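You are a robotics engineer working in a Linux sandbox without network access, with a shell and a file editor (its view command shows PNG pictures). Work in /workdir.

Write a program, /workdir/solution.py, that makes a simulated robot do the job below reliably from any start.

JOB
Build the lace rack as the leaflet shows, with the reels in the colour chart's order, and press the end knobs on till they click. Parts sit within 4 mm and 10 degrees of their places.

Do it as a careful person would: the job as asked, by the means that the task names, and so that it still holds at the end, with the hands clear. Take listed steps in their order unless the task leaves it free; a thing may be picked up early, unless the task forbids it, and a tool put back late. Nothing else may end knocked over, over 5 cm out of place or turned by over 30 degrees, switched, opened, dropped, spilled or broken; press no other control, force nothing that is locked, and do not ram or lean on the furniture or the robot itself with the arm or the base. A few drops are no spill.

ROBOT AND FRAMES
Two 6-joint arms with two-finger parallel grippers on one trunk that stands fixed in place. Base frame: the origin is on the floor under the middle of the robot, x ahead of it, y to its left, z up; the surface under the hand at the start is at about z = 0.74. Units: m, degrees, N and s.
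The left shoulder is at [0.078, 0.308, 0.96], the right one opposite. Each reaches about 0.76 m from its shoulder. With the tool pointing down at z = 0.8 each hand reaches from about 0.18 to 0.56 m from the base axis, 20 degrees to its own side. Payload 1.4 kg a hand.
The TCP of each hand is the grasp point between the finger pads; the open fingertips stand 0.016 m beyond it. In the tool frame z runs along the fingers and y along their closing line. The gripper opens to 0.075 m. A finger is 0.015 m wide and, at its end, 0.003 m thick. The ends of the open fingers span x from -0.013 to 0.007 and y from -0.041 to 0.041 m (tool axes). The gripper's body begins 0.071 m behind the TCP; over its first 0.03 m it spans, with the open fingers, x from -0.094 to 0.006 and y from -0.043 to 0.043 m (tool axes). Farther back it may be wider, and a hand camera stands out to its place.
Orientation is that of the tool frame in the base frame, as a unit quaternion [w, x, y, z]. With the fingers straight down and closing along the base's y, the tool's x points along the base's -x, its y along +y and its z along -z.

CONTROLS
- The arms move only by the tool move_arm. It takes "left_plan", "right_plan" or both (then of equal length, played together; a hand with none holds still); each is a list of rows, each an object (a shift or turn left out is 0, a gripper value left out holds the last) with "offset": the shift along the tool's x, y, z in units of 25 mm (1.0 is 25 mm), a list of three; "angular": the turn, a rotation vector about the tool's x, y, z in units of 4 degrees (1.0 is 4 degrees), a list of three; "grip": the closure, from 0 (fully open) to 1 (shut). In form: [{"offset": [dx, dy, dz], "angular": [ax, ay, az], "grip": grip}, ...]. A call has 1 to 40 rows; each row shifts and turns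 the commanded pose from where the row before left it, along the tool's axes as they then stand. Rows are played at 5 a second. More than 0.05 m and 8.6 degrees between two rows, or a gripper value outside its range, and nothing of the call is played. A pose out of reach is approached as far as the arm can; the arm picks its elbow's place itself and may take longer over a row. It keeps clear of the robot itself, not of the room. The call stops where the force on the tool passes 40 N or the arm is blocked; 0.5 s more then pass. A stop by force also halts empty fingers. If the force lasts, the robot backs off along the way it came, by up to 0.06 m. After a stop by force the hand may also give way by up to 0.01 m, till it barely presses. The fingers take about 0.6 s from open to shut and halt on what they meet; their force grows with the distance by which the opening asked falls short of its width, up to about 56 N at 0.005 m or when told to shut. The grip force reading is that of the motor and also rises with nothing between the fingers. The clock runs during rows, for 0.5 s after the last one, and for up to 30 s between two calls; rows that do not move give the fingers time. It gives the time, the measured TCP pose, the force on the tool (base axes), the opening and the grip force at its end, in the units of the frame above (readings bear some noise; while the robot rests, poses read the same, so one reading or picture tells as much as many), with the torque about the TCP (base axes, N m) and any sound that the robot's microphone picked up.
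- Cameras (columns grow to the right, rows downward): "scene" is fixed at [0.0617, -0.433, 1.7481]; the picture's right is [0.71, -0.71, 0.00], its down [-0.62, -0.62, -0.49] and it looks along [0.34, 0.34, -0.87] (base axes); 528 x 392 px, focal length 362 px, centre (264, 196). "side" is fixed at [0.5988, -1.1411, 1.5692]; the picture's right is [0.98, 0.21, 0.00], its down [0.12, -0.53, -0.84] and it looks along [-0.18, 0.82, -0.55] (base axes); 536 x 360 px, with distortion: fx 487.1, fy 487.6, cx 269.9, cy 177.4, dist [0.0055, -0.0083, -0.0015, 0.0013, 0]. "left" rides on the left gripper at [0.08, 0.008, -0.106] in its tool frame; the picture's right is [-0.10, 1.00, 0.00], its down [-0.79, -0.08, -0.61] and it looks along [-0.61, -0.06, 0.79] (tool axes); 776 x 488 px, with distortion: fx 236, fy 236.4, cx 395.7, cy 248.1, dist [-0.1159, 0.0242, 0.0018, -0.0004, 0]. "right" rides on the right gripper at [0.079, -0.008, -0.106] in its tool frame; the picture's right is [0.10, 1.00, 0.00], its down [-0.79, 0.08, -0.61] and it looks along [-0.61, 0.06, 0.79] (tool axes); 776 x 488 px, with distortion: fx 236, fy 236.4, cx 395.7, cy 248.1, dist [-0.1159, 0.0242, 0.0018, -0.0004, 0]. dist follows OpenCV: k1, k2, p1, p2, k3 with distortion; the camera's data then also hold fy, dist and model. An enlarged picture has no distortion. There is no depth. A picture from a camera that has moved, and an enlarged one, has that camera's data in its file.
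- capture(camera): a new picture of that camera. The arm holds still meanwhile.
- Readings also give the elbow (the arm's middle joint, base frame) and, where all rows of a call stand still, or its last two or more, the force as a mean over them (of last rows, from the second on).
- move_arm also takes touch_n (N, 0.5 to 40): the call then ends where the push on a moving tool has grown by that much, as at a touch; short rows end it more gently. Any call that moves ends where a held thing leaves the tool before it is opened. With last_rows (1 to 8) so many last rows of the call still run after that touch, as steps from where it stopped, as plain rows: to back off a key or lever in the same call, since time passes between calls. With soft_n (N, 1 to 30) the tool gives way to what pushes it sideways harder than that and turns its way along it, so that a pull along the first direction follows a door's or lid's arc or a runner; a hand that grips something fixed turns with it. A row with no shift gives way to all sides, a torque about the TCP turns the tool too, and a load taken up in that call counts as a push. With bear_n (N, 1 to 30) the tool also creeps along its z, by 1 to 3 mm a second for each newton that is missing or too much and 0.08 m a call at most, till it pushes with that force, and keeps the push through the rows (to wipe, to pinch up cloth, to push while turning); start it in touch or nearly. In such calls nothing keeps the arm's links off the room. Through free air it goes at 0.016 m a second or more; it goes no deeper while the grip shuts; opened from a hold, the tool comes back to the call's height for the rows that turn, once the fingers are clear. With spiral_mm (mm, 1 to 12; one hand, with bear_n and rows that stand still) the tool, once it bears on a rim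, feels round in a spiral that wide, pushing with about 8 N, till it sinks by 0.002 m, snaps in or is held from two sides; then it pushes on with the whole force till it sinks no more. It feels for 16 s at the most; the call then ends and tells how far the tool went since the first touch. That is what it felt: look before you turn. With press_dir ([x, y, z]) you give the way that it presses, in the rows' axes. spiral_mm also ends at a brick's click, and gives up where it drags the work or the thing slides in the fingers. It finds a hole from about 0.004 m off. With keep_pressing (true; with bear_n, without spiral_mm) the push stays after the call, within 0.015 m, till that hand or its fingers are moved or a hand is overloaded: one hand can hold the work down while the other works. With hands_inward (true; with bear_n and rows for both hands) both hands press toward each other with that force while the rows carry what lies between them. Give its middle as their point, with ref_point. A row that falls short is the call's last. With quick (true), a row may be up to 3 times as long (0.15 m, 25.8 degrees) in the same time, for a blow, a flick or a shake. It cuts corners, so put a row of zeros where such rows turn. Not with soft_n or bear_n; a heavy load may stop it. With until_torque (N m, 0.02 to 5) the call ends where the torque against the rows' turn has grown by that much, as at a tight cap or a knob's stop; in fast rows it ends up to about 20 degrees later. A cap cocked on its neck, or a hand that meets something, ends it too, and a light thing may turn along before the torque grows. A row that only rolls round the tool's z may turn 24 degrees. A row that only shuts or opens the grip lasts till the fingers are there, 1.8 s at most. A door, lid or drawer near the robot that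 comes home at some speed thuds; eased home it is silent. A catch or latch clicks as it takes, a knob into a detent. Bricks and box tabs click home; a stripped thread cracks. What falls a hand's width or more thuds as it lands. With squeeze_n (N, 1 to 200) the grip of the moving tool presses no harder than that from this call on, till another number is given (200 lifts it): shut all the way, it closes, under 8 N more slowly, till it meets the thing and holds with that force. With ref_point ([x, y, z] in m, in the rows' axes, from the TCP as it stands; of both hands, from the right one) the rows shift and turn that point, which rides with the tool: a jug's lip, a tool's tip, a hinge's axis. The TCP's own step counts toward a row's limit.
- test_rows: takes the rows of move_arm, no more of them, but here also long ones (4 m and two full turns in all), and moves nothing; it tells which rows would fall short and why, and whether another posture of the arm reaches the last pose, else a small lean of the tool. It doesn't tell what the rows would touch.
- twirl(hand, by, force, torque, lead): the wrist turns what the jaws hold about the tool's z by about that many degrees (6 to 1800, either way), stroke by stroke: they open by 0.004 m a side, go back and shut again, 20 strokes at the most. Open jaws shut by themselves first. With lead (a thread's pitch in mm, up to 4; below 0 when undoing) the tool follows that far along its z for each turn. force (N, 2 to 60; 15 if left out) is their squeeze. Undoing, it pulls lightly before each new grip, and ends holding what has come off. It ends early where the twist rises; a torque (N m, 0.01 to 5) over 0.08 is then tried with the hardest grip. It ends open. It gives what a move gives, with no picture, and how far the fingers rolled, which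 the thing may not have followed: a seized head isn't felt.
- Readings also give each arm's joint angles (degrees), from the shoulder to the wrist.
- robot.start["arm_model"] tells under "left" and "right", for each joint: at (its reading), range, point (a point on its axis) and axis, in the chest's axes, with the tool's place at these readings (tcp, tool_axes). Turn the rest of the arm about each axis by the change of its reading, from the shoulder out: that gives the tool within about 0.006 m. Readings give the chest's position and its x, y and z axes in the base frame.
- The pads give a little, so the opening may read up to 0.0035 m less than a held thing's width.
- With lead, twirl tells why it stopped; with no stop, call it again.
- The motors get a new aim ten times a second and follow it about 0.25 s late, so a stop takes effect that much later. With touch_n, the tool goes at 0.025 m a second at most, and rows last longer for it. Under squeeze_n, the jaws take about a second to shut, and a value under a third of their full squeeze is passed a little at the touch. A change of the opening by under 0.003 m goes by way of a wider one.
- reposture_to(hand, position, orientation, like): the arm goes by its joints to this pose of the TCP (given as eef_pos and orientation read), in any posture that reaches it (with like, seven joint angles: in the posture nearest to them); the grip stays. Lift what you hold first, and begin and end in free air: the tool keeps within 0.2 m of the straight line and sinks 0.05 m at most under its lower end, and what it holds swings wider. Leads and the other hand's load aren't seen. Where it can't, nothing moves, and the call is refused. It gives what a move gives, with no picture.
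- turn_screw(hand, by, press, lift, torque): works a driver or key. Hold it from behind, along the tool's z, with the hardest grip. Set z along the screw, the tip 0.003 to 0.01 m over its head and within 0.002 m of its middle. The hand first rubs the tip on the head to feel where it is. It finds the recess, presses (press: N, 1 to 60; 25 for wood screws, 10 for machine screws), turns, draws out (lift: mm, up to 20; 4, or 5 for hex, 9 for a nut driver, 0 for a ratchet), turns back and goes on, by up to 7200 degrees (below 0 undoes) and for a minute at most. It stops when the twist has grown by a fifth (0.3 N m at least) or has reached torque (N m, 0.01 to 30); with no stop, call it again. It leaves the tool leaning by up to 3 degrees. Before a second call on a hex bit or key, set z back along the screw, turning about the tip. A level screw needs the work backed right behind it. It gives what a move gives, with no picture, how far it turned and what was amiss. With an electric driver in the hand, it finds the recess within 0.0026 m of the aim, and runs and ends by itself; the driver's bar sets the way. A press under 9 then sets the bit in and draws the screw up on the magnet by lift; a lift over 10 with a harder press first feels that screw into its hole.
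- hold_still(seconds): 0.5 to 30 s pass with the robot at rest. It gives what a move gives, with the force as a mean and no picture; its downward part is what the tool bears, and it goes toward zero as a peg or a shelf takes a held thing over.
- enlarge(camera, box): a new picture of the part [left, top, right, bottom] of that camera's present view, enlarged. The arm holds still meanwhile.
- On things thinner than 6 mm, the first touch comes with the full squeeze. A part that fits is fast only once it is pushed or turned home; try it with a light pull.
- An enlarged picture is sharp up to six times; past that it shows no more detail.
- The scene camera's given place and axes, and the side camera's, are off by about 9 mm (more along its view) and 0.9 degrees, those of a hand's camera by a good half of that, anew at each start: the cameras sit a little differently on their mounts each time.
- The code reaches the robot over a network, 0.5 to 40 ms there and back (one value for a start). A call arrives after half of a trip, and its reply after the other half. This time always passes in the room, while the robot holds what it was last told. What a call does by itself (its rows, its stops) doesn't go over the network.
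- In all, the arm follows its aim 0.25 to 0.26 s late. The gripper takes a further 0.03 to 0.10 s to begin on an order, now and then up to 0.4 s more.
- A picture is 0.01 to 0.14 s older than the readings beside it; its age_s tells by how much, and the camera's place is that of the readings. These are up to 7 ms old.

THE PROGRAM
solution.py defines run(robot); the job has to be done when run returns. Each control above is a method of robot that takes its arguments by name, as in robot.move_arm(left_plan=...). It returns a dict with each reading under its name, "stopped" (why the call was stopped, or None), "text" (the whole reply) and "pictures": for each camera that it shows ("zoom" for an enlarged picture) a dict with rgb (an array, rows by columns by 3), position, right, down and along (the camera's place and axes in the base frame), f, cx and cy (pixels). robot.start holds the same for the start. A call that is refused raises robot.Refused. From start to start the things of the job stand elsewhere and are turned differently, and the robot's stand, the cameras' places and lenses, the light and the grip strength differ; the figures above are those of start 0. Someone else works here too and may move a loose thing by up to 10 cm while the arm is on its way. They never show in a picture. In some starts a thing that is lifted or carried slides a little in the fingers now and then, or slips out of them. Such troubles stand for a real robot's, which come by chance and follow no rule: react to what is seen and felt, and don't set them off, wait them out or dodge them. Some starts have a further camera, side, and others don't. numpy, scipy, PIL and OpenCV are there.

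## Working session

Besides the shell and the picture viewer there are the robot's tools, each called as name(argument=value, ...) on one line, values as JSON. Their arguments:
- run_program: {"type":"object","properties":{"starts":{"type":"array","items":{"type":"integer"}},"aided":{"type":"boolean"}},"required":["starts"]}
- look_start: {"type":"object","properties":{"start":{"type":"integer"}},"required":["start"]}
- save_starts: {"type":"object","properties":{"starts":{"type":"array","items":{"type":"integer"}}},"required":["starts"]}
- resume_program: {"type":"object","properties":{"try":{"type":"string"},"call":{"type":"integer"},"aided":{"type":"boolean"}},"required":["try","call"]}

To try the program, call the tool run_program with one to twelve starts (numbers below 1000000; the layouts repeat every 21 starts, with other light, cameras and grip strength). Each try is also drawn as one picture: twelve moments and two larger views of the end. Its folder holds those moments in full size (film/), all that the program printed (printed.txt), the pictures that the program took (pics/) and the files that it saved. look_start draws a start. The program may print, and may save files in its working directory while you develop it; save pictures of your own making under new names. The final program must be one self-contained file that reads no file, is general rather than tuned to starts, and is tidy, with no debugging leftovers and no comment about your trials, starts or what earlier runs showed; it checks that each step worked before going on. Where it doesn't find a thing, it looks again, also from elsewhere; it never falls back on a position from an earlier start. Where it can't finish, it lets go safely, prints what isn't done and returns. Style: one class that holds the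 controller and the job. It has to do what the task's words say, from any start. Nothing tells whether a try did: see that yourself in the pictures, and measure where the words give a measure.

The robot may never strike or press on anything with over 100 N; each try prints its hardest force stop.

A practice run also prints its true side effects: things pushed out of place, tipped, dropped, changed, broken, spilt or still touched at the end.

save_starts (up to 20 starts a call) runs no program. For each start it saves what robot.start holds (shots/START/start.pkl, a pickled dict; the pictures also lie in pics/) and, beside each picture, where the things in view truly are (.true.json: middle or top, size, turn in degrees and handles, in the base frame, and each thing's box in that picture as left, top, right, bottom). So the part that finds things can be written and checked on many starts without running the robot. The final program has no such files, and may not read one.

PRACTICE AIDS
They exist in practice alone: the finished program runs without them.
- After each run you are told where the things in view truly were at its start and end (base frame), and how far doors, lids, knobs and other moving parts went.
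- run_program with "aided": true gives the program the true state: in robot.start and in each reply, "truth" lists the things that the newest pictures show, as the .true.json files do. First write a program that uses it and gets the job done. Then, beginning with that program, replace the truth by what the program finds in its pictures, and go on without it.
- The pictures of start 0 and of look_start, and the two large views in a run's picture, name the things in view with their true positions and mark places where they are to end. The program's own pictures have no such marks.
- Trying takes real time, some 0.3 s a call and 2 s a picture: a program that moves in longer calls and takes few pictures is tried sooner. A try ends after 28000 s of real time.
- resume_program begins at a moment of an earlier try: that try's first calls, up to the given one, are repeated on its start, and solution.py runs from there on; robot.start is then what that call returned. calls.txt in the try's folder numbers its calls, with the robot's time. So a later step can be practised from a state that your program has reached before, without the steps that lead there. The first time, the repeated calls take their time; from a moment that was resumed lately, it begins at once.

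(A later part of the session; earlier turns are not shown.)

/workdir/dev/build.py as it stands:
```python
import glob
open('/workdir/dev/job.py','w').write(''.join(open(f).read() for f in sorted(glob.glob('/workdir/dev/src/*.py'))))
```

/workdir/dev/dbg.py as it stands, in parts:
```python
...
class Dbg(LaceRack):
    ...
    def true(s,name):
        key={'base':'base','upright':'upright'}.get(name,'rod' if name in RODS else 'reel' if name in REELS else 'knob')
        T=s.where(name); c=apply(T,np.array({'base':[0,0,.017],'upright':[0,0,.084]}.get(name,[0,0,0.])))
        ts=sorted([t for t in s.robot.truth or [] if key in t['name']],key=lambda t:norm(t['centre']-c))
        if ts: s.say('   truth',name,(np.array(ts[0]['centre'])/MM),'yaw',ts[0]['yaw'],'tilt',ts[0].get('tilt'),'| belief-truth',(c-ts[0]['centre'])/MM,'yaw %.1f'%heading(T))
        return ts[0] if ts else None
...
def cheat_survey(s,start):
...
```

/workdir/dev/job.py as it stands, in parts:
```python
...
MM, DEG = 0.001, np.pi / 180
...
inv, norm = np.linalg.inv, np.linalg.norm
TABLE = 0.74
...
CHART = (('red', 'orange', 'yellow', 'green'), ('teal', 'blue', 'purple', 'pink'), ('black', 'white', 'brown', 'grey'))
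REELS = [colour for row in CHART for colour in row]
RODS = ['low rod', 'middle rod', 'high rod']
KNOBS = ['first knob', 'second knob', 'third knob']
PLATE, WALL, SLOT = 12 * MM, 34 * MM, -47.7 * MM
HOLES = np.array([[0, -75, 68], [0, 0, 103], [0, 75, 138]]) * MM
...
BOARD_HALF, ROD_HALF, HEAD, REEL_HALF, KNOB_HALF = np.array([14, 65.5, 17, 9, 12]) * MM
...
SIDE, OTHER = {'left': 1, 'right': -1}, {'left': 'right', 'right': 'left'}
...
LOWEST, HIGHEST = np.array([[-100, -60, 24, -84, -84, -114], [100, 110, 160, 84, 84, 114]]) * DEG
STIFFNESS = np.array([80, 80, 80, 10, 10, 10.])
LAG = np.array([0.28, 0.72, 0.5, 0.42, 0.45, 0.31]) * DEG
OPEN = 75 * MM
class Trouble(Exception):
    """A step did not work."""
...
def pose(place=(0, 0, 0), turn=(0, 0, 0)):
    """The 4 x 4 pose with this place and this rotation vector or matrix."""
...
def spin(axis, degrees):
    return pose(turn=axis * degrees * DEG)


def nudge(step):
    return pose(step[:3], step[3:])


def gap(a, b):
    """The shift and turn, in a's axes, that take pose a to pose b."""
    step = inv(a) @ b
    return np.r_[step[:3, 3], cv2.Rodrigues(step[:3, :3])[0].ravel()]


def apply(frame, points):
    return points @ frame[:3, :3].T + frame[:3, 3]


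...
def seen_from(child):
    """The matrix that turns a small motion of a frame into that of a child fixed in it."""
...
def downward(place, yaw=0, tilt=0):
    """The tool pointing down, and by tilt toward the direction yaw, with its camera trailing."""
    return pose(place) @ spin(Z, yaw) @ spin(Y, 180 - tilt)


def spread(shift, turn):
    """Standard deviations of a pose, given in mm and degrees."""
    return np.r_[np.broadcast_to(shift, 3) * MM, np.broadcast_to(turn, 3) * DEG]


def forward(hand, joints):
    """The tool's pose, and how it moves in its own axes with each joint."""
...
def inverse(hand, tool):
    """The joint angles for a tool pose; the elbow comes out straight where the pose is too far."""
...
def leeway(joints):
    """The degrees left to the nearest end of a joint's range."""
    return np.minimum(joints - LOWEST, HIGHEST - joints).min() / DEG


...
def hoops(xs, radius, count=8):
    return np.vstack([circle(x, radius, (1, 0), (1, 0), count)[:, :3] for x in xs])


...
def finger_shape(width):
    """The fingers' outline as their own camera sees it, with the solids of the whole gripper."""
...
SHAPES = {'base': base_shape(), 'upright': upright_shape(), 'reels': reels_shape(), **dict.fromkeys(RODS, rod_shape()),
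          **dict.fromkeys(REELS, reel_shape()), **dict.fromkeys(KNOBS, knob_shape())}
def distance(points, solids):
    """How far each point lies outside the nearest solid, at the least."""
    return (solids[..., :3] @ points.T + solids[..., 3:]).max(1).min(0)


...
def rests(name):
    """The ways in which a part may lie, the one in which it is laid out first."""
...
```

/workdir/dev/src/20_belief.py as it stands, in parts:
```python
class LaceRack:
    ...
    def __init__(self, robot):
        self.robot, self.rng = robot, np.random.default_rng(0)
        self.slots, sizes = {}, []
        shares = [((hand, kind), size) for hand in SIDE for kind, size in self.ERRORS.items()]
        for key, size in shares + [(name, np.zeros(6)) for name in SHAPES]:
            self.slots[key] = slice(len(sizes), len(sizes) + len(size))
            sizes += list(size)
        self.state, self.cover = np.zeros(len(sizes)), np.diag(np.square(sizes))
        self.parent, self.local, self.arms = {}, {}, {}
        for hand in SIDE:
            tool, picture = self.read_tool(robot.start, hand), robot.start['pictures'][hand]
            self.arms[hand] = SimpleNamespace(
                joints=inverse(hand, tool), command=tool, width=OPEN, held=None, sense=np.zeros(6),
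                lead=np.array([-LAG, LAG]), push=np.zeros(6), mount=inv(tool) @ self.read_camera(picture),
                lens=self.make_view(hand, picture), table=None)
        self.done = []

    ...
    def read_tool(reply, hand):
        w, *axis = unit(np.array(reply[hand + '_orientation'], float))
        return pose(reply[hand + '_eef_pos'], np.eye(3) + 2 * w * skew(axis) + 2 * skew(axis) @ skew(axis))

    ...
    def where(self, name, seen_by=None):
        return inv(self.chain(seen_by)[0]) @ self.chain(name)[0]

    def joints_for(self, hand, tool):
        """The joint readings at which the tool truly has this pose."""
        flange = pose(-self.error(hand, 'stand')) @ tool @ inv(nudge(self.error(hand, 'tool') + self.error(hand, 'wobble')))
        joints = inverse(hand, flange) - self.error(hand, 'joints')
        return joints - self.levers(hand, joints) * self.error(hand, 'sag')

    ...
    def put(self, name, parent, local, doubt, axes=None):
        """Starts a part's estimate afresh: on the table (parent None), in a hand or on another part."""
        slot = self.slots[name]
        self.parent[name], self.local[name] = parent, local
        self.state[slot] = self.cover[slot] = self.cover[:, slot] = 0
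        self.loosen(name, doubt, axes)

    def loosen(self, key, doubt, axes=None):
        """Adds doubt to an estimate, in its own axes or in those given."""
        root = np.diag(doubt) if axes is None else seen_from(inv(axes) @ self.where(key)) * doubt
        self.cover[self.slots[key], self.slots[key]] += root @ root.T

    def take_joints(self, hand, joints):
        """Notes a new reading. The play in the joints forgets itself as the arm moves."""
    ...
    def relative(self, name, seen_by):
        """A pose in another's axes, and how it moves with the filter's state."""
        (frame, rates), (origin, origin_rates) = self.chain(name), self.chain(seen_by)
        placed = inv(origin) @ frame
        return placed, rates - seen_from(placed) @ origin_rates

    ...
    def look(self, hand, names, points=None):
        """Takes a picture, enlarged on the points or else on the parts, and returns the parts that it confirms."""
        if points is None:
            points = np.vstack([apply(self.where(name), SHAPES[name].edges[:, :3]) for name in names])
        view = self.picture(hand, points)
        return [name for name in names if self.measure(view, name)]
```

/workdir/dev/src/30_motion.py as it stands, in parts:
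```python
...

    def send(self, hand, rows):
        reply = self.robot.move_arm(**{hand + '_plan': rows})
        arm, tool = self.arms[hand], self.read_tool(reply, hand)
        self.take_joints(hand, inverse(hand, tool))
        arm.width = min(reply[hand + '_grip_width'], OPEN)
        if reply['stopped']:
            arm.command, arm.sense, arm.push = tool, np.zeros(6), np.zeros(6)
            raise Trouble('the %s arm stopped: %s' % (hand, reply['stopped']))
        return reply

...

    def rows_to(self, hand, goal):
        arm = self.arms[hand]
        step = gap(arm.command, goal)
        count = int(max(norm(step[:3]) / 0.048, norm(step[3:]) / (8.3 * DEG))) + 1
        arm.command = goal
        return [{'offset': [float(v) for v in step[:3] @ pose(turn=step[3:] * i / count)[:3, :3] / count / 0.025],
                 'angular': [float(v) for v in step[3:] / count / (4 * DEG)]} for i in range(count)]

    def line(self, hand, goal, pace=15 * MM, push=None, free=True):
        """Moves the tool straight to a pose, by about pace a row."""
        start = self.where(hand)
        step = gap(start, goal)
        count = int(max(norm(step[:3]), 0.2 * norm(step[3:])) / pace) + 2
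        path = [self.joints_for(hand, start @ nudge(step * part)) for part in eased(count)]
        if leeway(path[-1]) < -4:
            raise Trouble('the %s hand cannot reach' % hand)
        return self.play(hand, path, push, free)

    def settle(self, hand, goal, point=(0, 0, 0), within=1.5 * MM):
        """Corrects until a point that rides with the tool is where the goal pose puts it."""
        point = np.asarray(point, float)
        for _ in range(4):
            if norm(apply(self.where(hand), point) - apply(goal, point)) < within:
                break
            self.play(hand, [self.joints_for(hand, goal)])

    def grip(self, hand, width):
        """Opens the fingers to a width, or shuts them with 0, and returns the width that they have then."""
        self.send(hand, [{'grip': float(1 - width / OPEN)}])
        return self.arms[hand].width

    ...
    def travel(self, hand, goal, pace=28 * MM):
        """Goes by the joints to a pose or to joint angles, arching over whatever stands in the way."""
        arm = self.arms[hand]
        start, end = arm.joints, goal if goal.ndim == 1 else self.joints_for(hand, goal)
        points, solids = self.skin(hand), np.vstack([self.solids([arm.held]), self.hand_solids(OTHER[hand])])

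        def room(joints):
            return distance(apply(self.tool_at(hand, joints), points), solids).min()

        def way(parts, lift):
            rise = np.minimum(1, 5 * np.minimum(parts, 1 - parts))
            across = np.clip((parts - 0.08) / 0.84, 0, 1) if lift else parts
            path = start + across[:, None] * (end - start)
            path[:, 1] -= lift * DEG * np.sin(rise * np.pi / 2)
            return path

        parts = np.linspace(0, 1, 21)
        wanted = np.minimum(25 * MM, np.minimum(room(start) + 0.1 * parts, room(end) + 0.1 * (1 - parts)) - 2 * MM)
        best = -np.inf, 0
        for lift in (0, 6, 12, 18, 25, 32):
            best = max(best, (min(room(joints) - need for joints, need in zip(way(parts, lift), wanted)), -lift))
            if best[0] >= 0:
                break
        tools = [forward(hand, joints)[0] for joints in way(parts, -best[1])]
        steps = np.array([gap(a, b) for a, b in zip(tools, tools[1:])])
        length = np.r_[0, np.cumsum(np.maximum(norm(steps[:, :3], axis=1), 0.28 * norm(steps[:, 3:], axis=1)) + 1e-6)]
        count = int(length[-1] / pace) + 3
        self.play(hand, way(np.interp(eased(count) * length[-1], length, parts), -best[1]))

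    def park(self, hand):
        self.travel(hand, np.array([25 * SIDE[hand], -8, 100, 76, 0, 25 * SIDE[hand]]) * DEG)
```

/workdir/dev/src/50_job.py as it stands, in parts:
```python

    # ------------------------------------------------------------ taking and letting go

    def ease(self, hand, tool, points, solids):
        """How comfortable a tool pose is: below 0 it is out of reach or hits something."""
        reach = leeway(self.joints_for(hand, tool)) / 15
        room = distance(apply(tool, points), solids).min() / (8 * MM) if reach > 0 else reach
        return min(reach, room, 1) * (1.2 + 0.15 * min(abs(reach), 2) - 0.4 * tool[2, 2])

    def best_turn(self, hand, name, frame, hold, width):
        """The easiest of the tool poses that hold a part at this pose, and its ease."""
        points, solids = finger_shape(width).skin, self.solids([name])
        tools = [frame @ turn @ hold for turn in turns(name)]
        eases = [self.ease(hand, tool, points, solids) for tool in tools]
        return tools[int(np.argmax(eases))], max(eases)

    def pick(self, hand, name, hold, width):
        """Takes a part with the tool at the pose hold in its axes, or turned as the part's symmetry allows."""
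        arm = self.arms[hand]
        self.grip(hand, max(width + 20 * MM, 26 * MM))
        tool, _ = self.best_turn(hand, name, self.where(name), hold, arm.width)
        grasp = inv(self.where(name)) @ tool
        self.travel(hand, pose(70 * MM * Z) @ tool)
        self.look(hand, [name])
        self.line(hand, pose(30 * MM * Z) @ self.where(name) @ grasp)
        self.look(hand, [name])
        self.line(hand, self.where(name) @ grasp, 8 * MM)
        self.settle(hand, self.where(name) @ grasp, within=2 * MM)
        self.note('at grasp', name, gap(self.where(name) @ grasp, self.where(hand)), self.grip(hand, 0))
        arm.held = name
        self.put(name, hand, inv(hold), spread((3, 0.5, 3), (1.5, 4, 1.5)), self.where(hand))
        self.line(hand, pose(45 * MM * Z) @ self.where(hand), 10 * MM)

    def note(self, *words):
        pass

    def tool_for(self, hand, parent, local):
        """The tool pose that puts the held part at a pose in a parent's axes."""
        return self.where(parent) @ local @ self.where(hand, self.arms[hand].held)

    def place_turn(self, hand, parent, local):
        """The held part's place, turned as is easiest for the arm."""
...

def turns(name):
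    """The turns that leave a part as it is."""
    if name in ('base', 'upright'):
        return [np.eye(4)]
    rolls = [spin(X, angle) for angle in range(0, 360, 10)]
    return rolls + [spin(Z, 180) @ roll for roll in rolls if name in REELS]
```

```bash
cd /workdir; python3 - <<'E'
p='dev/src/20_belief.py'; s=open(p).read()
s=s.replace('''    def loosen(self, key, doubt, axes=None):''','''    def attach(self, name, parent, nominal=None, kept=np.ones(6)):
        """Hands a part over to a new parent. In all but the kept motions it takes the nominal pose there."""
        placed, rates = self.relative(name, parent)
        local = placed if nominal is None else nudge(kept * gap(np.eye(4), placed @ inv(nominal))) @ nominal
        change, slot = np.eye(len(self.state)), self.slots[name]
        change[slot] = seen_from(local) * kept @ seen_from(inv(placed)) @ rates
        self.parent[name], self.local[name], self.state[slot] = parent, local, 0
        self.cover = change @ self.cover @ change.T

    def loosen(self, key, doubt, axes=None):''')
open(p,'w').write(s)

p='dev/src/30_motion.py'; s=open(p).read()
a=s.index("    def send("); b=s.index("    def rows_to(")
s=s[:a]+'''    def send(self, **plans):
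        """Plays rows for one hand or both, and returns the reply."""
        count = max(len(rows) for rows in plans.values())
        for first in range(0, count, 40):
            reply = self.robot.move_arm(**{hand + '_plan': (rows + [{}] * count)[first:min(first + 40, count)]
                                           for hand, rows in plans.items()})
            for hand in plans:
                arm, tool = self.arms[hand], self.read_tool(reply, hand)
                self.take_joints(hand, inverse(hand, tool))
                arm.width = min(reply[hand + '_grip_width'], OPEN)
                if reply['stopped']:
                    arm.command, arm.sense, arm.push = tool, np.zeros(6), np.zeros(3)
            if reply['stopped']:
                raise Trouble('the arm stopped: %s' % reply['stopped'])
        return reply

    def rows_along(self, hand, path, push):
        """The rows that lead the joints along a path, allowing for their friction, the load and a wanted push."""
        arm = self.arms[hand]
        anchor, rows = arm.joints, []
        weight = SHAPES[arm.held].weight if arm.held else 0
        middle = apply(self.where(arm.held, hand), SHAPES[arm.held].middle) if arm.held else np.zeros(3)
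        for i, joints in enumerate(path):
            moving = np.abs(joints - anchor) > 0.08 * DEG
            arm.sense, anchor = np.where(moving, np.sign(joints - anchor), arm.sense), np.where(moving, joints, anchor)
            tool, motion = forward(hand, joints)
            force, load = (arm.push + (push - arm.push) * (i + 1) / len(path)) @ tool[:3, :3], weight * tool[2, :3]
            lead = arm.lead.mean(0) + arm.sense * (arm.lead[1] - arm.lead[0]) / 2
            aim = joints + lead + motion.T @ np.r_[force + load, np.cross(middle, load)] / STIFFNESS
            rows += self.rows_to(hand, forward(hand, np.clip(aim, LOWEST - 3 * DEG, HIGHEST + 3 * DEG))[0])
        arm.push = push
        return rows

    def play(self, hand, path, push=None):
        """Follows a path of the joints. With no push given it lies in free air, where the friction is learnt."""
        arm = self.arms[hand]
        stirred = np.abs(np.array(path) - arm.joints).max(0) > 0.08 * DEG
        reply = self.send(**{hand: self.rows_along(hand, path, np.zeros(3) + (0 if push is None else push))})
        if push is None:
            miss = np.clip(path[-1] - arm.joints, -1.5 * DEG, 1.5 * DEG) * stirred
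            arm.lead += miss * np.where(arm.sense == [[-1], [1]], 0.7, 0.35)
            half = np.clip((arm.lead[1] - arm.lead[0]) / 2, 0.5 * LAG, 1.4 * LAG)
            arm.lead = np.clip(arm.lead.mean(0), -3 * DEG, 3 * DEG) + np.array([-half, half])
        return reply

'''+s[b:]
s=s.replace("def line(self, hand, goal, pace=15 * MM, push=None, free=True):","def line(self, hand, goal, pace=15 * MM, push=None):").replace("self.play(hand, path, push, free)","self.play(hand, path, push)")
s=s.replace("self.send(hand, [{'grip': float(1 - width / OPEN)}])","self.send(**{hand: [{'grip': float(1 - width / OPEN)}]})")
s=s.replace("start, end = arm.joints, goal if goal.ndim == 1 else self.joints_for(hand, goal)","start, end = arm.joints, np.clip(goal if goal.ndim == 1 else self.joints_for(hand, goal), LOWEST, HIGHEST)")
open(p,'w').write(s)
p='dev/src/20_belief.py'; s=open(p).read()
s=s.replace("push=np.zeros(6)","push=np.zeros(3)")
open(p,'w').write(s)

p='dev/src/50_job.py'; s=open(p).read()
a=s.index("def turns(name)")
new='''
    # ------------------------------------------------------------ taking and letting go

    def ease(self, hand, tool, points, solids):
        """How comfortable a tool pose is: below 0 it is out of reach or hits something."""
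        reach = leeway(self.joints_for(hand, tool)) / 15
        room = distance(apply(tool, points), solids).min() / (8 * MM) if reach > 0 else reach
        return min(reach, room, 1) * (1.2 + 0.15 * min(abs(reach), 2) - 0.4 * tool[2, 2])

    def best_turn(self, hand, name, frames, hold, width):
        """The turn of a part in itself with which a hold is easiest at all these poses, and its ease."""
        points, solids = finger_shape(width).skin, self.solids([name] + (REELS if self.arms[hand].held else []))
        eases = [min(self.ease(hand, frame @ turn @ hold, points, solids) for frame in frames) for turn in turns(name)]
        return turns(name)[int(np.argmax(eases))], max(eases)

    def pick(self, hand, name, holds, width):
        """Takes a part with the easiest of these tool poses in its axes, turned as its symmetry allows."""
        arm = self.arms[hand]
        self.grip(hand, max(width + 20 * MM, 26 * MM))
        options = [self.best_turn(hand, name, [self.where(name)], hold, arm.width) + (hold,) for hold in holds]
        turn, _, hold = max(options, key=lambda option: option[1])
        grasp = turn @ hold
        self.travel(hand, pose(70 * MM * Z) @ self.where(name) @ grasp)
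        self.look(hand, [name])
        self.line(hand, pose(25 * MM * Z) @ self.where(name) @ grasp)
        self.look(hand, [name])
        self.line(hand, self.where(name) @ grasp, 8 * MM)
        self.settle(hand, self.where(name) @ grasp, within=2 * MM)
        self.note('at grasp', name, gap(self.where(name) @ grasp, self.where(hand)), self.grip(hand, 0))
        arm.held = name
        self.attach(name, hand, inv(grasp), np.array([1, 0, 1, 0, 1, 0]))
        self.loosen(name, spread((1, 0.5, 1), (1.5, 2.5, 1.5)), self.where(hand))
        self.line(hand, pose(45 * MM * Z) @ self.where(hand), 10 * MM)
        self.look(hand, [name])

    def note(self, *words):
        pass

    def tool_for(self, hand, parent, local):
        """The tool pose that puts the held part at a pose in a parent's axes."""
        return self.where(parent) @ local @ self.where(hand, self.arms[hand].held)

    def turn_for(self, hand, parent, *places):
        """The turn of the held part in itself that is easiest for the arm at these places."""
        arm = self.arms[hand]
        frames = [self.where(parent) @ place for place in places]
        return self.best_turn(hand, arm.held, frames, self.where(hand, arm.held), arm.width)[0]

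    def let_go(self, hand, parent, doubt, width):
        arm = self.arms[hand]
        name, arm.held = arm.held, None
        self.attach(name, parent)
        self.loosen(name, doubt)
        self.grip(hand, width)

    def watch(self, hand, point, yaw, tilt, away):
        """Points a hand's camera at a point from this far away, leaning more if the arm is too short."""
        camera = self.arms[hand].mount[:3, 3] + away * spin(Y, -18)[:3, 2]
        tools = [downward(point, yaw, tilt + more) @ pose(-camera) for more in (0, 6, 12, 18)]
        self.travel(hand, max(tools, key=lambda tool: min(leeway(self.joints_for(hand, tool)), 10)))

    def miss(self, name, parent, local, point=(0, 0, 0)):
        """How far a point of a part is from where the pose local would put it, in the parent's axes."""
        return apply(self.where(name, parent), np.array(point)) - apply(local, np.array(point))

    def lead_to(self, hand, parent, local, pace=8 * MM, push=None):
        """Moves the held part straight to a pose in a parent's axes."""
        return self.line(hand, self.tool_for(hand, parent, local), pace, push)

    def line_up(self, hand, parent, local, point, across, within):
        """Corrects until the held part's leading point is in line."""
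        for _ in range(4):
            self.lead_to(hand, parent, local)
            miss = self.miss(self.arms[hand].held, parent, local, point)
            self.note('  line up', miss / MM)
            if norm(miss * across) < within:
                break

    # ------------------------------------------------------------ the steps

    def seat_upright(self):
        """Sets the low end's corner into the slot, draws it against the slot's end and lowers the rest."""
        def at(along, height, lean):
            return pose((SLOT, along * MM, WALL + height * MM)) @ spin(X, lean)

        home, both = pose((SLOT, 0, PLATE)), ['base', 'upright']
        self.watch('right', apply(self.where('base'), home[:3, 3] + 20 * MM * Z), 75, 45, 0.36)
        self.travel('left', self.tool_for('left', 'base', at(5, 30, 3)))
        for _ in range(4):
            for height in (16, 9.5):
                for hand in ('right', 'left'):
                    self.look(hand, both)
                self.line_up('left', 'base', at(5, height, 3), -0.1125 * Y, X, 0.8 * MM if height < 10 else 4 * MM)
            for step in (at(5, -2, 3), at(-6, -2, 3), at(-6, -9, -0.5), at(-2, -24, 0)):
                self.lead_to('left', 'base', step, 5 * MM, 0)
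            self.loosen('upright', spread(2, 3), self.where('left'))
            if self.look('right', both) == both and self.miss('upright', 'base', home)[2] < 5 * MM:
                break
            self.note('MISSED SLOT', gap(home, self.where('upright', 'base')))
            self.lead_to('left', 'base', at(5, 22, 3))
        else:
            raise Trouble('the upright does not go into the slot')
        self.lead_to('left', 'base', home, push=-15 * Z)
        self.line('left', self.where('left'), push=0)
        self.let_go('left', 'base', spread(1, 1), 50 * MM)
        self.put('upright', 'base', home, spread(0.4, 0.3))
        self.line('left', pose(80 * MM * Z) @ self.where('left'))
        if 'upright' not in self.look('right', both):
            raise Trouble('the upright is not in its place')

    def hang_rod(self, level, rod, depth, sag=0):
        """Notes that a rod lies this deep in its hole, where it has some play."""
        hole = pose(HOLES[level])
        self.put(rod, 'upright', hole @ spin(Y, sag) @ pose((depth - BOARD_HALF - ROD_HALF) * X),
                 spread((2.5, 0.3, 0.4), (0.1, 1.5, 1.5)), self.where('upright') @ hole)

    def take_head(self, rod, tilt):
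        """Grips the head of a rod in the upright from behind, with the fingers clear of the board."""
        corner = 6 * np.cos(tilt * DEG) + 16 * np.sin(tilt * DEG)
        hold = downward(np.array([-51.5 - corner, 0, 4]) * MM, 180, -tilt)
        self.grip('left', 40 * MM)
        grasp = self.best_turn('left', rod, [self.where(rod)], hold, 40 * MM)[0] @ hold
        near = self.where(rod) @ pose((-12 * MM, 0, 12 * MM)) @ grasp
        if norm(gap(self.where('left'), near)[:3]) < 0.1 and abs(self.where('left', rod)[1, 3]) < 20 * MM:
            self.line('left', near)
        else:
            self.travel('left', self.where(rod) @ pose((-35 * MM, 0, 35 * MM)) @ grasp)
            self.line('left', near)
        self.look('left', ['upright', rod])
        self.line('left', self.where(rod) @ grasp, 8 * MM)
        self.settle('left', self.where(rod) @ grasp)
        self.note('head', gap(self.where(rod) @ grasp, self.where('left')), self.grip('left', 0))

    def leave_head(self):
        self.grip('left', 40 * MM)
        self.line('left', self.where('upright') @ pose((-35 * MM, 0, 35 * MM)) @ self.where('left', 'upright'))

    def fit_rod(self, level, name):
        """Starts a rod in its hole, takes it again by its head and pushes it home."""
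        def at(depth):
            return pose(HOLES[level] + (depth * MM - BOARD_HALF - ROD_HALF) * X) @ turn

        turn = np.eye(4)
        turn = self.turn_for('left', 'upright', at(-40), at(38))
        self.watch('right', apply(self.where('upright'), HOLES[level] - 0.04 * X), 55, 30, 0.36)
        self.travel('left', self.tool_for('left', 'upright', at(-55)))
        parts = ['upright', 'base', name]
        for _ in range(4):
            self.look('left', parts)
            self.note('tip', self.miss(name, 'upright', at(0), ROD_HALF * X) / MM)
            self.look('right', ['upright', name])
            self.note('tip', self.miss(name, 'upright', at(0), ROD_HALF * X) / MM)
            self.true(name)
            self.lead_to('left', 'upright', at(-12))
            self.look('left', parts)
            self.note('tip', self.miss(name, 'upright', at(0), ROD_HALF * X) / MM)
            self.line_up('left', 'upright', at(-4), ROD_HALF * X, Y + Z, 1.2 * MM)
            self.lead_to('left', 'upright', at(20), 4 * MM, 0)
            self.note('by joints', self.miss(name, 'upright', at(0), ROD_HALF * X) / MM)
            self.loosen(name, spread(1, 1), self.where('left'))
            self.loosen('upright', spread(0, (0, 1.5, 0)))
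            self.look('left', parts)
            self.note('seen', self.miss(name, 'upright', at(0), ROD_HALF * X) / MM, gap(pose((SLOT, 0, PLATE)), self.where('upright', 'base')))
            if self.miss(name, 'upright', at(0), ROD_HALF * X)[0] > 9 * MM:
                break
            self.note('MISSED HOLE')
            self.lead_to('left', 'upright', at(-55))
            self.put('upright', 'base', pose((SLOT, 0, PLATE)), spread(0.4, 0.3))
        else:
            raise Trouble('the rod does not go into its hole')
        self.lead_to('left', 'upright', at(38), 6 * MM, 0)
        depth = self.miss(name, 'upright', at(0))[0]
        self.let_go('left', 'upright', spread(1, 1), 40 * MM)
        self.hang_rod(level, name, depth, -3)
        self.take_head(name, 35)
        self.arms['left'].held, turn = name, np.eye(4)
        self.attach(name, 'left')
        for depth in (42, 116):
            reply = self.lead_to('left', 'upright', at(depth), 8 * MM, 0)
            self.note('pushed', depth, gap(at(depth), self.where(name, 'upright')), reply['left_force'])
        self.lead_to('left', 'upright', at(114), push=2 * self.where('upright')[:3, 0])
        self.lead_to('left', 'upright', at(114.5), push=0)
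        self.arms['left'].held = None
        self.hang_rod(level, name, 114 * MM)
        self.leave_head()
        self.look('left', ['upright', name])
        self.note('home', gap(at(114), self.where(name, 'upright')))
        self.true(name)
        self.true('upright')

    def thread_reel(self, level, name):
        """Threads a reel on a rod, as far as the fingers allow."""
        def at(depth):
            return pose((ROD_HALF + REEL_HALF - depth * MM) * X) @ turn

        rod, turn, count = RODS[level], np.eye(4), CHART[level].index(name)
        depth = 86 - 18 * count - 9
        turn = self.turn_for('right', rod, at(-25), at(depth))
        self.travel('right', self.tool_for('right', rod, at(-25)))
        parts = ['upright', rod, name]
        for _ in range(4):
            self.loosen(rod, spread((1, 0, 0), (0, 1, 0.7)), self.where('upright') @ pose(HOLES[level]))
            self.look('right', parts)
            self.note('bore', self.miss(name, rod, at(0)) / MM)
            self.lead_to('right', rod, at(-12))
            self.look('left', [rod, name])
            self.note('bore left', self.miss(name, rod, at(0)) / MM)
            self.look('right', [rod, name])
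            self.note('bore', self.miss(name, rod, at(0)) / MM)
            self.true(name)
            self.true(rod)
            self.line_up('right', rod, at(-4), (0, 0, 0), Y + Z, 1.2 * MM)
            self.lead_to('right', rod, at(22), 5 * MM, 0)
            self.note('by joints', self.miss(name, rod, at(0)) / MM)
            if self.miss(name, rod, at(0))[0] < -15 * MM:
                break
            self.note('MISSED ROD')
            self.lead_to('right', rod, at(-25))
        else:
            raise Trouble('the reel does not go on its rod')
        reply = self.lead_to('right', rod, at(depth), 8 * MM, 0)
        self.note('by joints', self.miss(name, rod, at(depth)) / MM, reply['right_force'])
        self.let_go('right', rod, spread(2, 3), 25 * MM)
        self.line('right', self.where('right') @ pose(-35 * MM * Z))
        for i, reel in enumerate(CHART[level][:count + 1]):
            along = 86 - 18 * i - 9 * (i == count)
            self.put(reel, rod, pose((ROD_HALF + REEL_HALF - along * MM, 0, -1.4 * MM)), spread((3, 0.7, 0.7), 3))
        self.look('right', ['upright'] + list(CHART[level][count::-1]) + [rod])
        for reel in CHART[level][:count + 1]:
            self.note('  on rod', reel, self.where(reel, 'upright')[:3, 3] / MM)
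        self.true(name)
        self.true(rod)

    def set_down(self, hand, place):
        """Stands the knob that a hand holds on the table."""
        name = self.arms[hand].held
        frame = pose(place) @ rests(name)[0]
        frame = frame @ self.turn_for(hand, None, frame)
        self.travel(hand, self.tool_for(hand, None, pose(40 * MM * Z) @ frame))
        self.look(hand, ['base', name])
        self.lead_to(hand, None, pose(-2 * MM * Z) @ frame, push=0)
        self.let_go(hand, None, spread(1, 1), 45 * MM)
        self.put(name, None, frame, spread((3, 3, 0.5), 0.2), pose(place))
        self.line(hand, pose(50 * MM * Z) @ self.where(hand))
        self.look(hand, [name])

    def press_knob(self, level, name):
        """Starts a knob on a rod and presses it on, against the other hand on the rod's head."""
        def at(depth, up=0):
            return pose((ROD_HALF + KNOB_HALF - depth * MM, 0, up * MM)) @ spin(Z, 180) @ turn

        rod, turn = RODS[level], np.eye(4)
        turn = self.turn_for('right', rod, at(-30), at(14))
        self.travel('right', self.tool_for('right', rod, at(-45, 26)))
        self.lead_to('right', rod, at(-20, 26))
        self.loosen(rod, spread((1, 0, 0), (0, 1, 0.7)), self.where('upright') @ pose(HOLES[level]))
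        last = [reel for reel in CHART[level][-1:] if self.parent.get(reel) == rod]
        self.look('left', ['upright', rod, name] + last)
        self.look('right', ['upright', 'base', name] + last + [rod])
        self.look('right', last + [rod, name], apply(self.where(rod), hoops([65], 38)))
        self.note('knob', self.miss(name, rod, at(0)) / MM, gap(at(-20, 26), self.where(name, rod)))
        self.lead_to('right', rod, at(-10))
        self.look('right', ['upright', name] + last)
        self.note('knob', self.miss(name, rod, at(0)) / MM)
        self.line_up('right', rod, at(-4), KNOB_HALF * X, Y + Z, 1 * MM)
        self.lead_to('right', rod, at(14), 4 * MM, 0)
        self.note('by joints', self.miss(name, rod, at(0)) / MM)
        self.true(rod)
        joints = {'left': self.arms['left'].joints, 'right': self.joints_for('right', self.tool_for('right', rod, at(14)))}
        along = self.where(rod)[:3, 0]
        for force in (3, 6, 10, 14, 18, 22, 26, 30, 0):
            reply = self.send(**{hand: self.rows_along(hand, [joints[hand]] * (4 if force else 12), force * SIDE[hand] * along) for hand in SIDE})
            self.note('press', force, self.miss(name, rod, at(0)) / MM, self.where('left', rod)[:3, 3] / MM, reply['left_force'], reply['right_force'])
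            if force in (10, 22, 0):
                self.look('left', ['upright'])
                self.true(rod)
            if 'click' in reply['text'] and force:
                self.send(**{hand: self.rows_along(hand, [joints[hand]] * 8, 0 * along) for hand in SIDE})
                break
        self.play('right', [joints['right']] * 4, 4 * along)
        self.note('pull', self.miss(name, rod, at(0)) / MM)
        self.play('right', [joints['right']] * 4, 0)
        self.let_go('right', rod, spread(2, 2), 45 * MM)
        self.put(name, rod, at(13), spread((4, 0.5, 0.5), 1))
        self.line('right', self.where('right') @ pose(-40 * MM * Z))
        self.leave_head()
        self.travel('right', self.where('upright') @ downward(HOLES[level] + (0.09, 0, 0.06), 90, 30))
        self.look('right', ['upright', name] + last)
        self.note('knob at', self.where(name, 'upright')[:3, 3] / MM)
        self.true(rod)


'''
open(p,'w').write(new+s[a:])
E
python3 dev/build.py; cat > solution.py <<'E'
import sys; sys.path.insert(0,'/workdir/dev')
from dbg import *
def run(robot):
    s=Dbg(robot); cheat_survey(s,3)
    for k,p in zip(KNOBS,((0.238,0.290),(0.279,0.393))): s.put(k,None,pose((*p,TABLE))@rests(k)[0],spread((5,5,.5),.2),pose((*p,TABLE)))
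    s.pick('left','upright',[downward(np.array([0,10,121])*MM,90,15)],0.028); s.seat_upright(); s.true('upright')
    for i in(0,1,2):
        s.pick('left',RODS[i],[downward(np.array([13,0,9])*MM,180,-20)],0.004); s.fit_rod(i,RODS[i])
    s.take_head(RODS[0],55)
    for n in CHART[0]:
        s.pick('right',n,[downward(np.array([0,0,26])*MM,90,0)@pose(3*MM*X)],0.017); s.thread_reel(0,n)
    s.leave_head()
    for i in(0,1):
        s.park('right')
        s.pick('left',KNOBS[i],[pose(-12*MM*X)@spin(Y,90+a) for a in(0,-20)],0.023); s.set_down('left',(0.33,-0.04,TABLE))
        s.take_head(RODS[i],55)
        s.pick('right',KNOBS[i],[pose(-12.5*MM*X)@spin(Y,90+33)],0.023); s.press_knob(i,KNOBS[i])
    s.park('left'); s.park('right')
E
```

```text
(no output)
```

run_program(starts=[3,24,45], aided=true)

```text
start 3: the program ran to its end; ended at 492 s after 360 calls; force stops 0; side effects: none; picture: runs/020_start3/film.png
truly, at the start (base frame, m): rack base middle [0.43, 0.093, 0.757], turned -91.0 degrees; stepped upright middle [0.413, 0.52, 0.824], turned -96.0 degrees; brass rod middle [0.372, 0.302, 0.764], turned -15.0 degrees; lace reel middle [0.502, -0.168, 0.776], turned 0.0 degrees; lace reel middle [0.523, -0.276, 0.776], turned 0.0 degrees; lace reel middle [0.325, -0.201, 0.776], turned 0.0 degrees; lace reel middle [0.346, -0.309, 0.776], turned 0.0 degrees; brass rod middle [0.427, 0.288, 0.764], turned 166.0 degrees; lace reel middle [0.336, -0.255, 0.776], turned 0.0 degrees; lace reel middle [0.404, -0.131, 0.776], turned 0.0 degrees; lace reel middle [0.424, -0.239, 0.776], turned 0.0 degrees; lace reel middle [0.434, -0.293, 0.776], turned 0.0 degrees; brass rod middle [0.479, 0.274, 0.764], turned -15.0 degrees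; lace reel middle [0.315, -0.147, 0.776], turned 0.0 degrees; lace reel middle [0.513, -0.222, 0.776], turned 0.0 degrees; lace reel middle [0.414, -0.185, 0.776], turned 0.0 degrees
truly, at the end (base frame, m): rack base middle [0.43, 0.093, 0.757], turned -91.0 degrees; stepped upright middle [0.43, 0.141, 0.836], turned -91.0 degrees; brass rod middle [0.355, 0.109, 0.819], turned 10.0 degrees; lace reel middle [0.355, 0.117, 0.818], turned 88.0 degrees; lace reel middle [0.355, 0.099, 0.817], turned 10.0 degrees; lace reel middle [0.355, 0.081, 0.816], turned 4.0 degrees; lace reel middle [0.355, 0.063, 0.815], turned 5.0 degrees; brass rod middle [0.43, 0.108, 0.854], turned 176.0 degrees; lace reel middle [0.336, -0.255, 0.776], turned -79.0 degrees; lace reel middle [0.404, -0.131, 0.776], turned -79.0 degrees; lace reel middle [0.424, -0.239, 0.776], turned -79.0 degrees; lace reel middle [0.434, -0.293, 0.776], turned -79.0 degrees; brass rod middle [0.504, 0.108, 0.889], turned 0.0 degrees; lace reel middle [0.315, -0.147, 0.776], turned -79.0 degrees; lace reel middle [0.513, -0.222, 0.776], turned -79.0 degrees; lace reel middle [0.414, -0.185, 0.776], turned -79.0 degrees

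start 24: the program crashed; ended at 231 s after 202 calls; force stops 0; side effects: lr rod0 is still touched; lr red is still touched; picture: runs/020_start24/film.png
truly, at the start (base frame, m): rack base middle [0.43, 0.093, 0.757], turned -91.0 degrees; stepped upright middle [0.413, 0.52, 0.824], turned -96.0 degrees; brass rod middle [0.372, 0.302, 0.764], turned -15.0 degrees; lace reel middle [0.502, -0.168, 0.776], turned 0.0 degrees; lace reel middle [0.523, -0.276, 0.776], turned 0.0 degrees; lace reel middle [0.325, -0.201, 0.776], turned 0.0 degrees; lace reel middle [0.346, -0.309, 0.776], turned 0.0 degrees; brass rod middle [0.427, 0.288, 0.764], turned 166.0 degrees; lace reel middle [0.336, -0.255, 0.776], turned 0.0 degrees; lace reel middle [0.404, -0.131, 0.776], turned 0.0 degrees; lace reel middle [0.424, -0.239, 0.776], turned 0.0 degrees; lace reel middle [0.434, -0.293, 0.776], turned 0.0 degrees; brass rod middle [0.479, 0.274, 0.764], turned -15.0 degrees; lace reel middle [0.315, -0.147, 0.776], turned 0.0 degrees; lace reel middle [0.513, -0.222, 0.776], turned 0.0 degrees; lace reel middle [0.414, -0.185, 0.776], turned 0.0 degrees
truly, at the end (base frame, m): rack base middle [0.43, 0.093, 0.757], turned -91.0 degrees; stepped upright middle [0.43, 0.141, 0.836], turned -91.0 degrees; brass rod middle [0.355, 0.109, 0.819], turned 1.0 degrees; lace reel middle [0.355, 0.011, 0.818], turned 162.0 degrees; lace reel middle [0.523, -0.276, 0.776], turned 33.0 degrees; lace reel middle [0.325, -0.201, 0.776], turned 33.0 degrees; lace reel middle [0.346, -0.309, 0.776], turned 33.0 degrees; brass rod middle [0.429, 0.109, 0.854], turned 180.0 degrees; lace reel middle [0.336, -0.255, 0.776], turned 33.0 degrees; lace reel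 middle [0.404, -0.131, 0.776], turned 33.0 degrees; lace reel middle [0.424, -0.239, 0.776], turned 33.0 degrees; lace reel middle [0.434, -0.293, 0.776], turned 33.0 degrees; brass rod middle [0.505, 0.11, 0.889], turned 0.0 degrees; lace reel middle [0.315, -0.147, 0.776], turned 33.0 degrees; lace reel middle [0.513, -0.222, 0.776], turned 33.0 degrees; lace reel middle [0.414, -0.185, 0.776], turned 33.0 degrees
Traceback (most recent call last):
  File "solution.py", line 11, in run
    s.pick('right',n,[downward(np.array([0,0,26])*MM,90,0)@pose(3*MM*X)],0.017); s.thread_reel(0,n)
                                                                                 ~~~~~~~~~~~~~^^^^^
  File "/workdir/dev/job.py", line 1192, in thread_reel
    raise Trouble('the reel does not go on its rod')
job.Trouble: the reel does not go on its rod

start 45: the program crashed; ended at 224 s after 196 calls; force stops 0; side effects: lr rod0 is still touched; lr red is still touched; picture: runs/020_start45/film.png
truly, at the start (base frame, m): rack base middle [0.43, 0.093, 0.757], turned -91.0 degrees; stepped upright middle [0.413, 0.52, 0.824], turned -96.0 degrees; brass rod middle [0.372, 0.302, 0.764], turned -15.0 degrees; lace reel middle [0.502, -0.168, 0.776], turned 0.0 degrees; lace reel middle [0.523, -0.276, 0.776], turned 0.0 degrees; lace reel middle [0.325, -0.201, 0.776], turned 0.0 degrees; lace reel middle [0.346, -0.309, 0.776], turned 0.0 degrees; brass rod middle [0.427, 0.288, 0.764], turned 166.0 degrees; lace reel middle [0.336, -0.255, 0.776], turned 0.0 degrees; lace reel middle [0.404, -0.131, 0.776], turned 0.0 degrees; lace reel middle [0.424, -0.239, 0.776], turned 0.0 degrees; lace reel middle [0.434, -0.293, 0.776], turned 0.0 degrees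; brass rod middle [0.479, 0.274, 0.764], turned -15.0 degrees; lace reel middle [0.315, -0.147, 0.776], turned 0.0 degrees; lace reel middle [0.513, -0.222, 0.776], turned 0.0 degrees; lace reel middle [0.414, -0.185, 0.776], turned 0.0 degrees
truly, at the end (base frame, m): rack base middle [0.43, 0.093, 0.757], turned -91.0 degrees; stepped upright middle [0.431, 0.141, 0.836], turned -91.0 degrees; brass rod middle [0.355, 0.108, 0.819], turned 0.0 degrees; lace reel middle [0.353, 0.009, 0.818], turned 1.0 degrees; lace reel middle [0.523, -0.276, 0.776], turned 35.0 degrees; lace reel middle [0.325, -0.201, 0.776], turned 35.0 degrees; lace reel middle [0.346, -0.309, 0.776], turned 35.0 degrees; brass rod middle [0.43, 0.108, 0.854], turned 0.0 degrees; lace reel middle [0.336, -0.255, 0.776], turned 35.0 degrees; lace reel middle [0.404, -0.131, 0.776], turned 35.0 degrees; lace reel middle [0.424, -0.239, 0.776], turned 35.0 degrees; lace reel middle [0.434, -0.293, 0.776], turned 35.0 degrees; brass rod middle [0.506, 0.107, 0.889], turned -1.0 degrees; lace reel middle [0.315, -0.147, 0.776], turned 35.0 degrees; lace reel middle [0.513, -0.222, 0.776], turned 35.0 degrees; lace reel middle [0.414, -0.185, 0.776], turned 35.0 degrees
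Traceback (most recent call last):
  File "solution.py", line 11, in run
    s.pick('right',n,[downward(np.array([0,0,26])*MM,90,0)@pose(3*MM*X)],0.017); s.thread_reel(0,n)
                                                                                 ~~~~~~~~~~~~~^^^^^
  File "/workdir/dev/job.py", line 1192, in thread_reel
    raise Trouble('the reel does not go on its rod')
job.Trouble: the reel does not go on its rod
```

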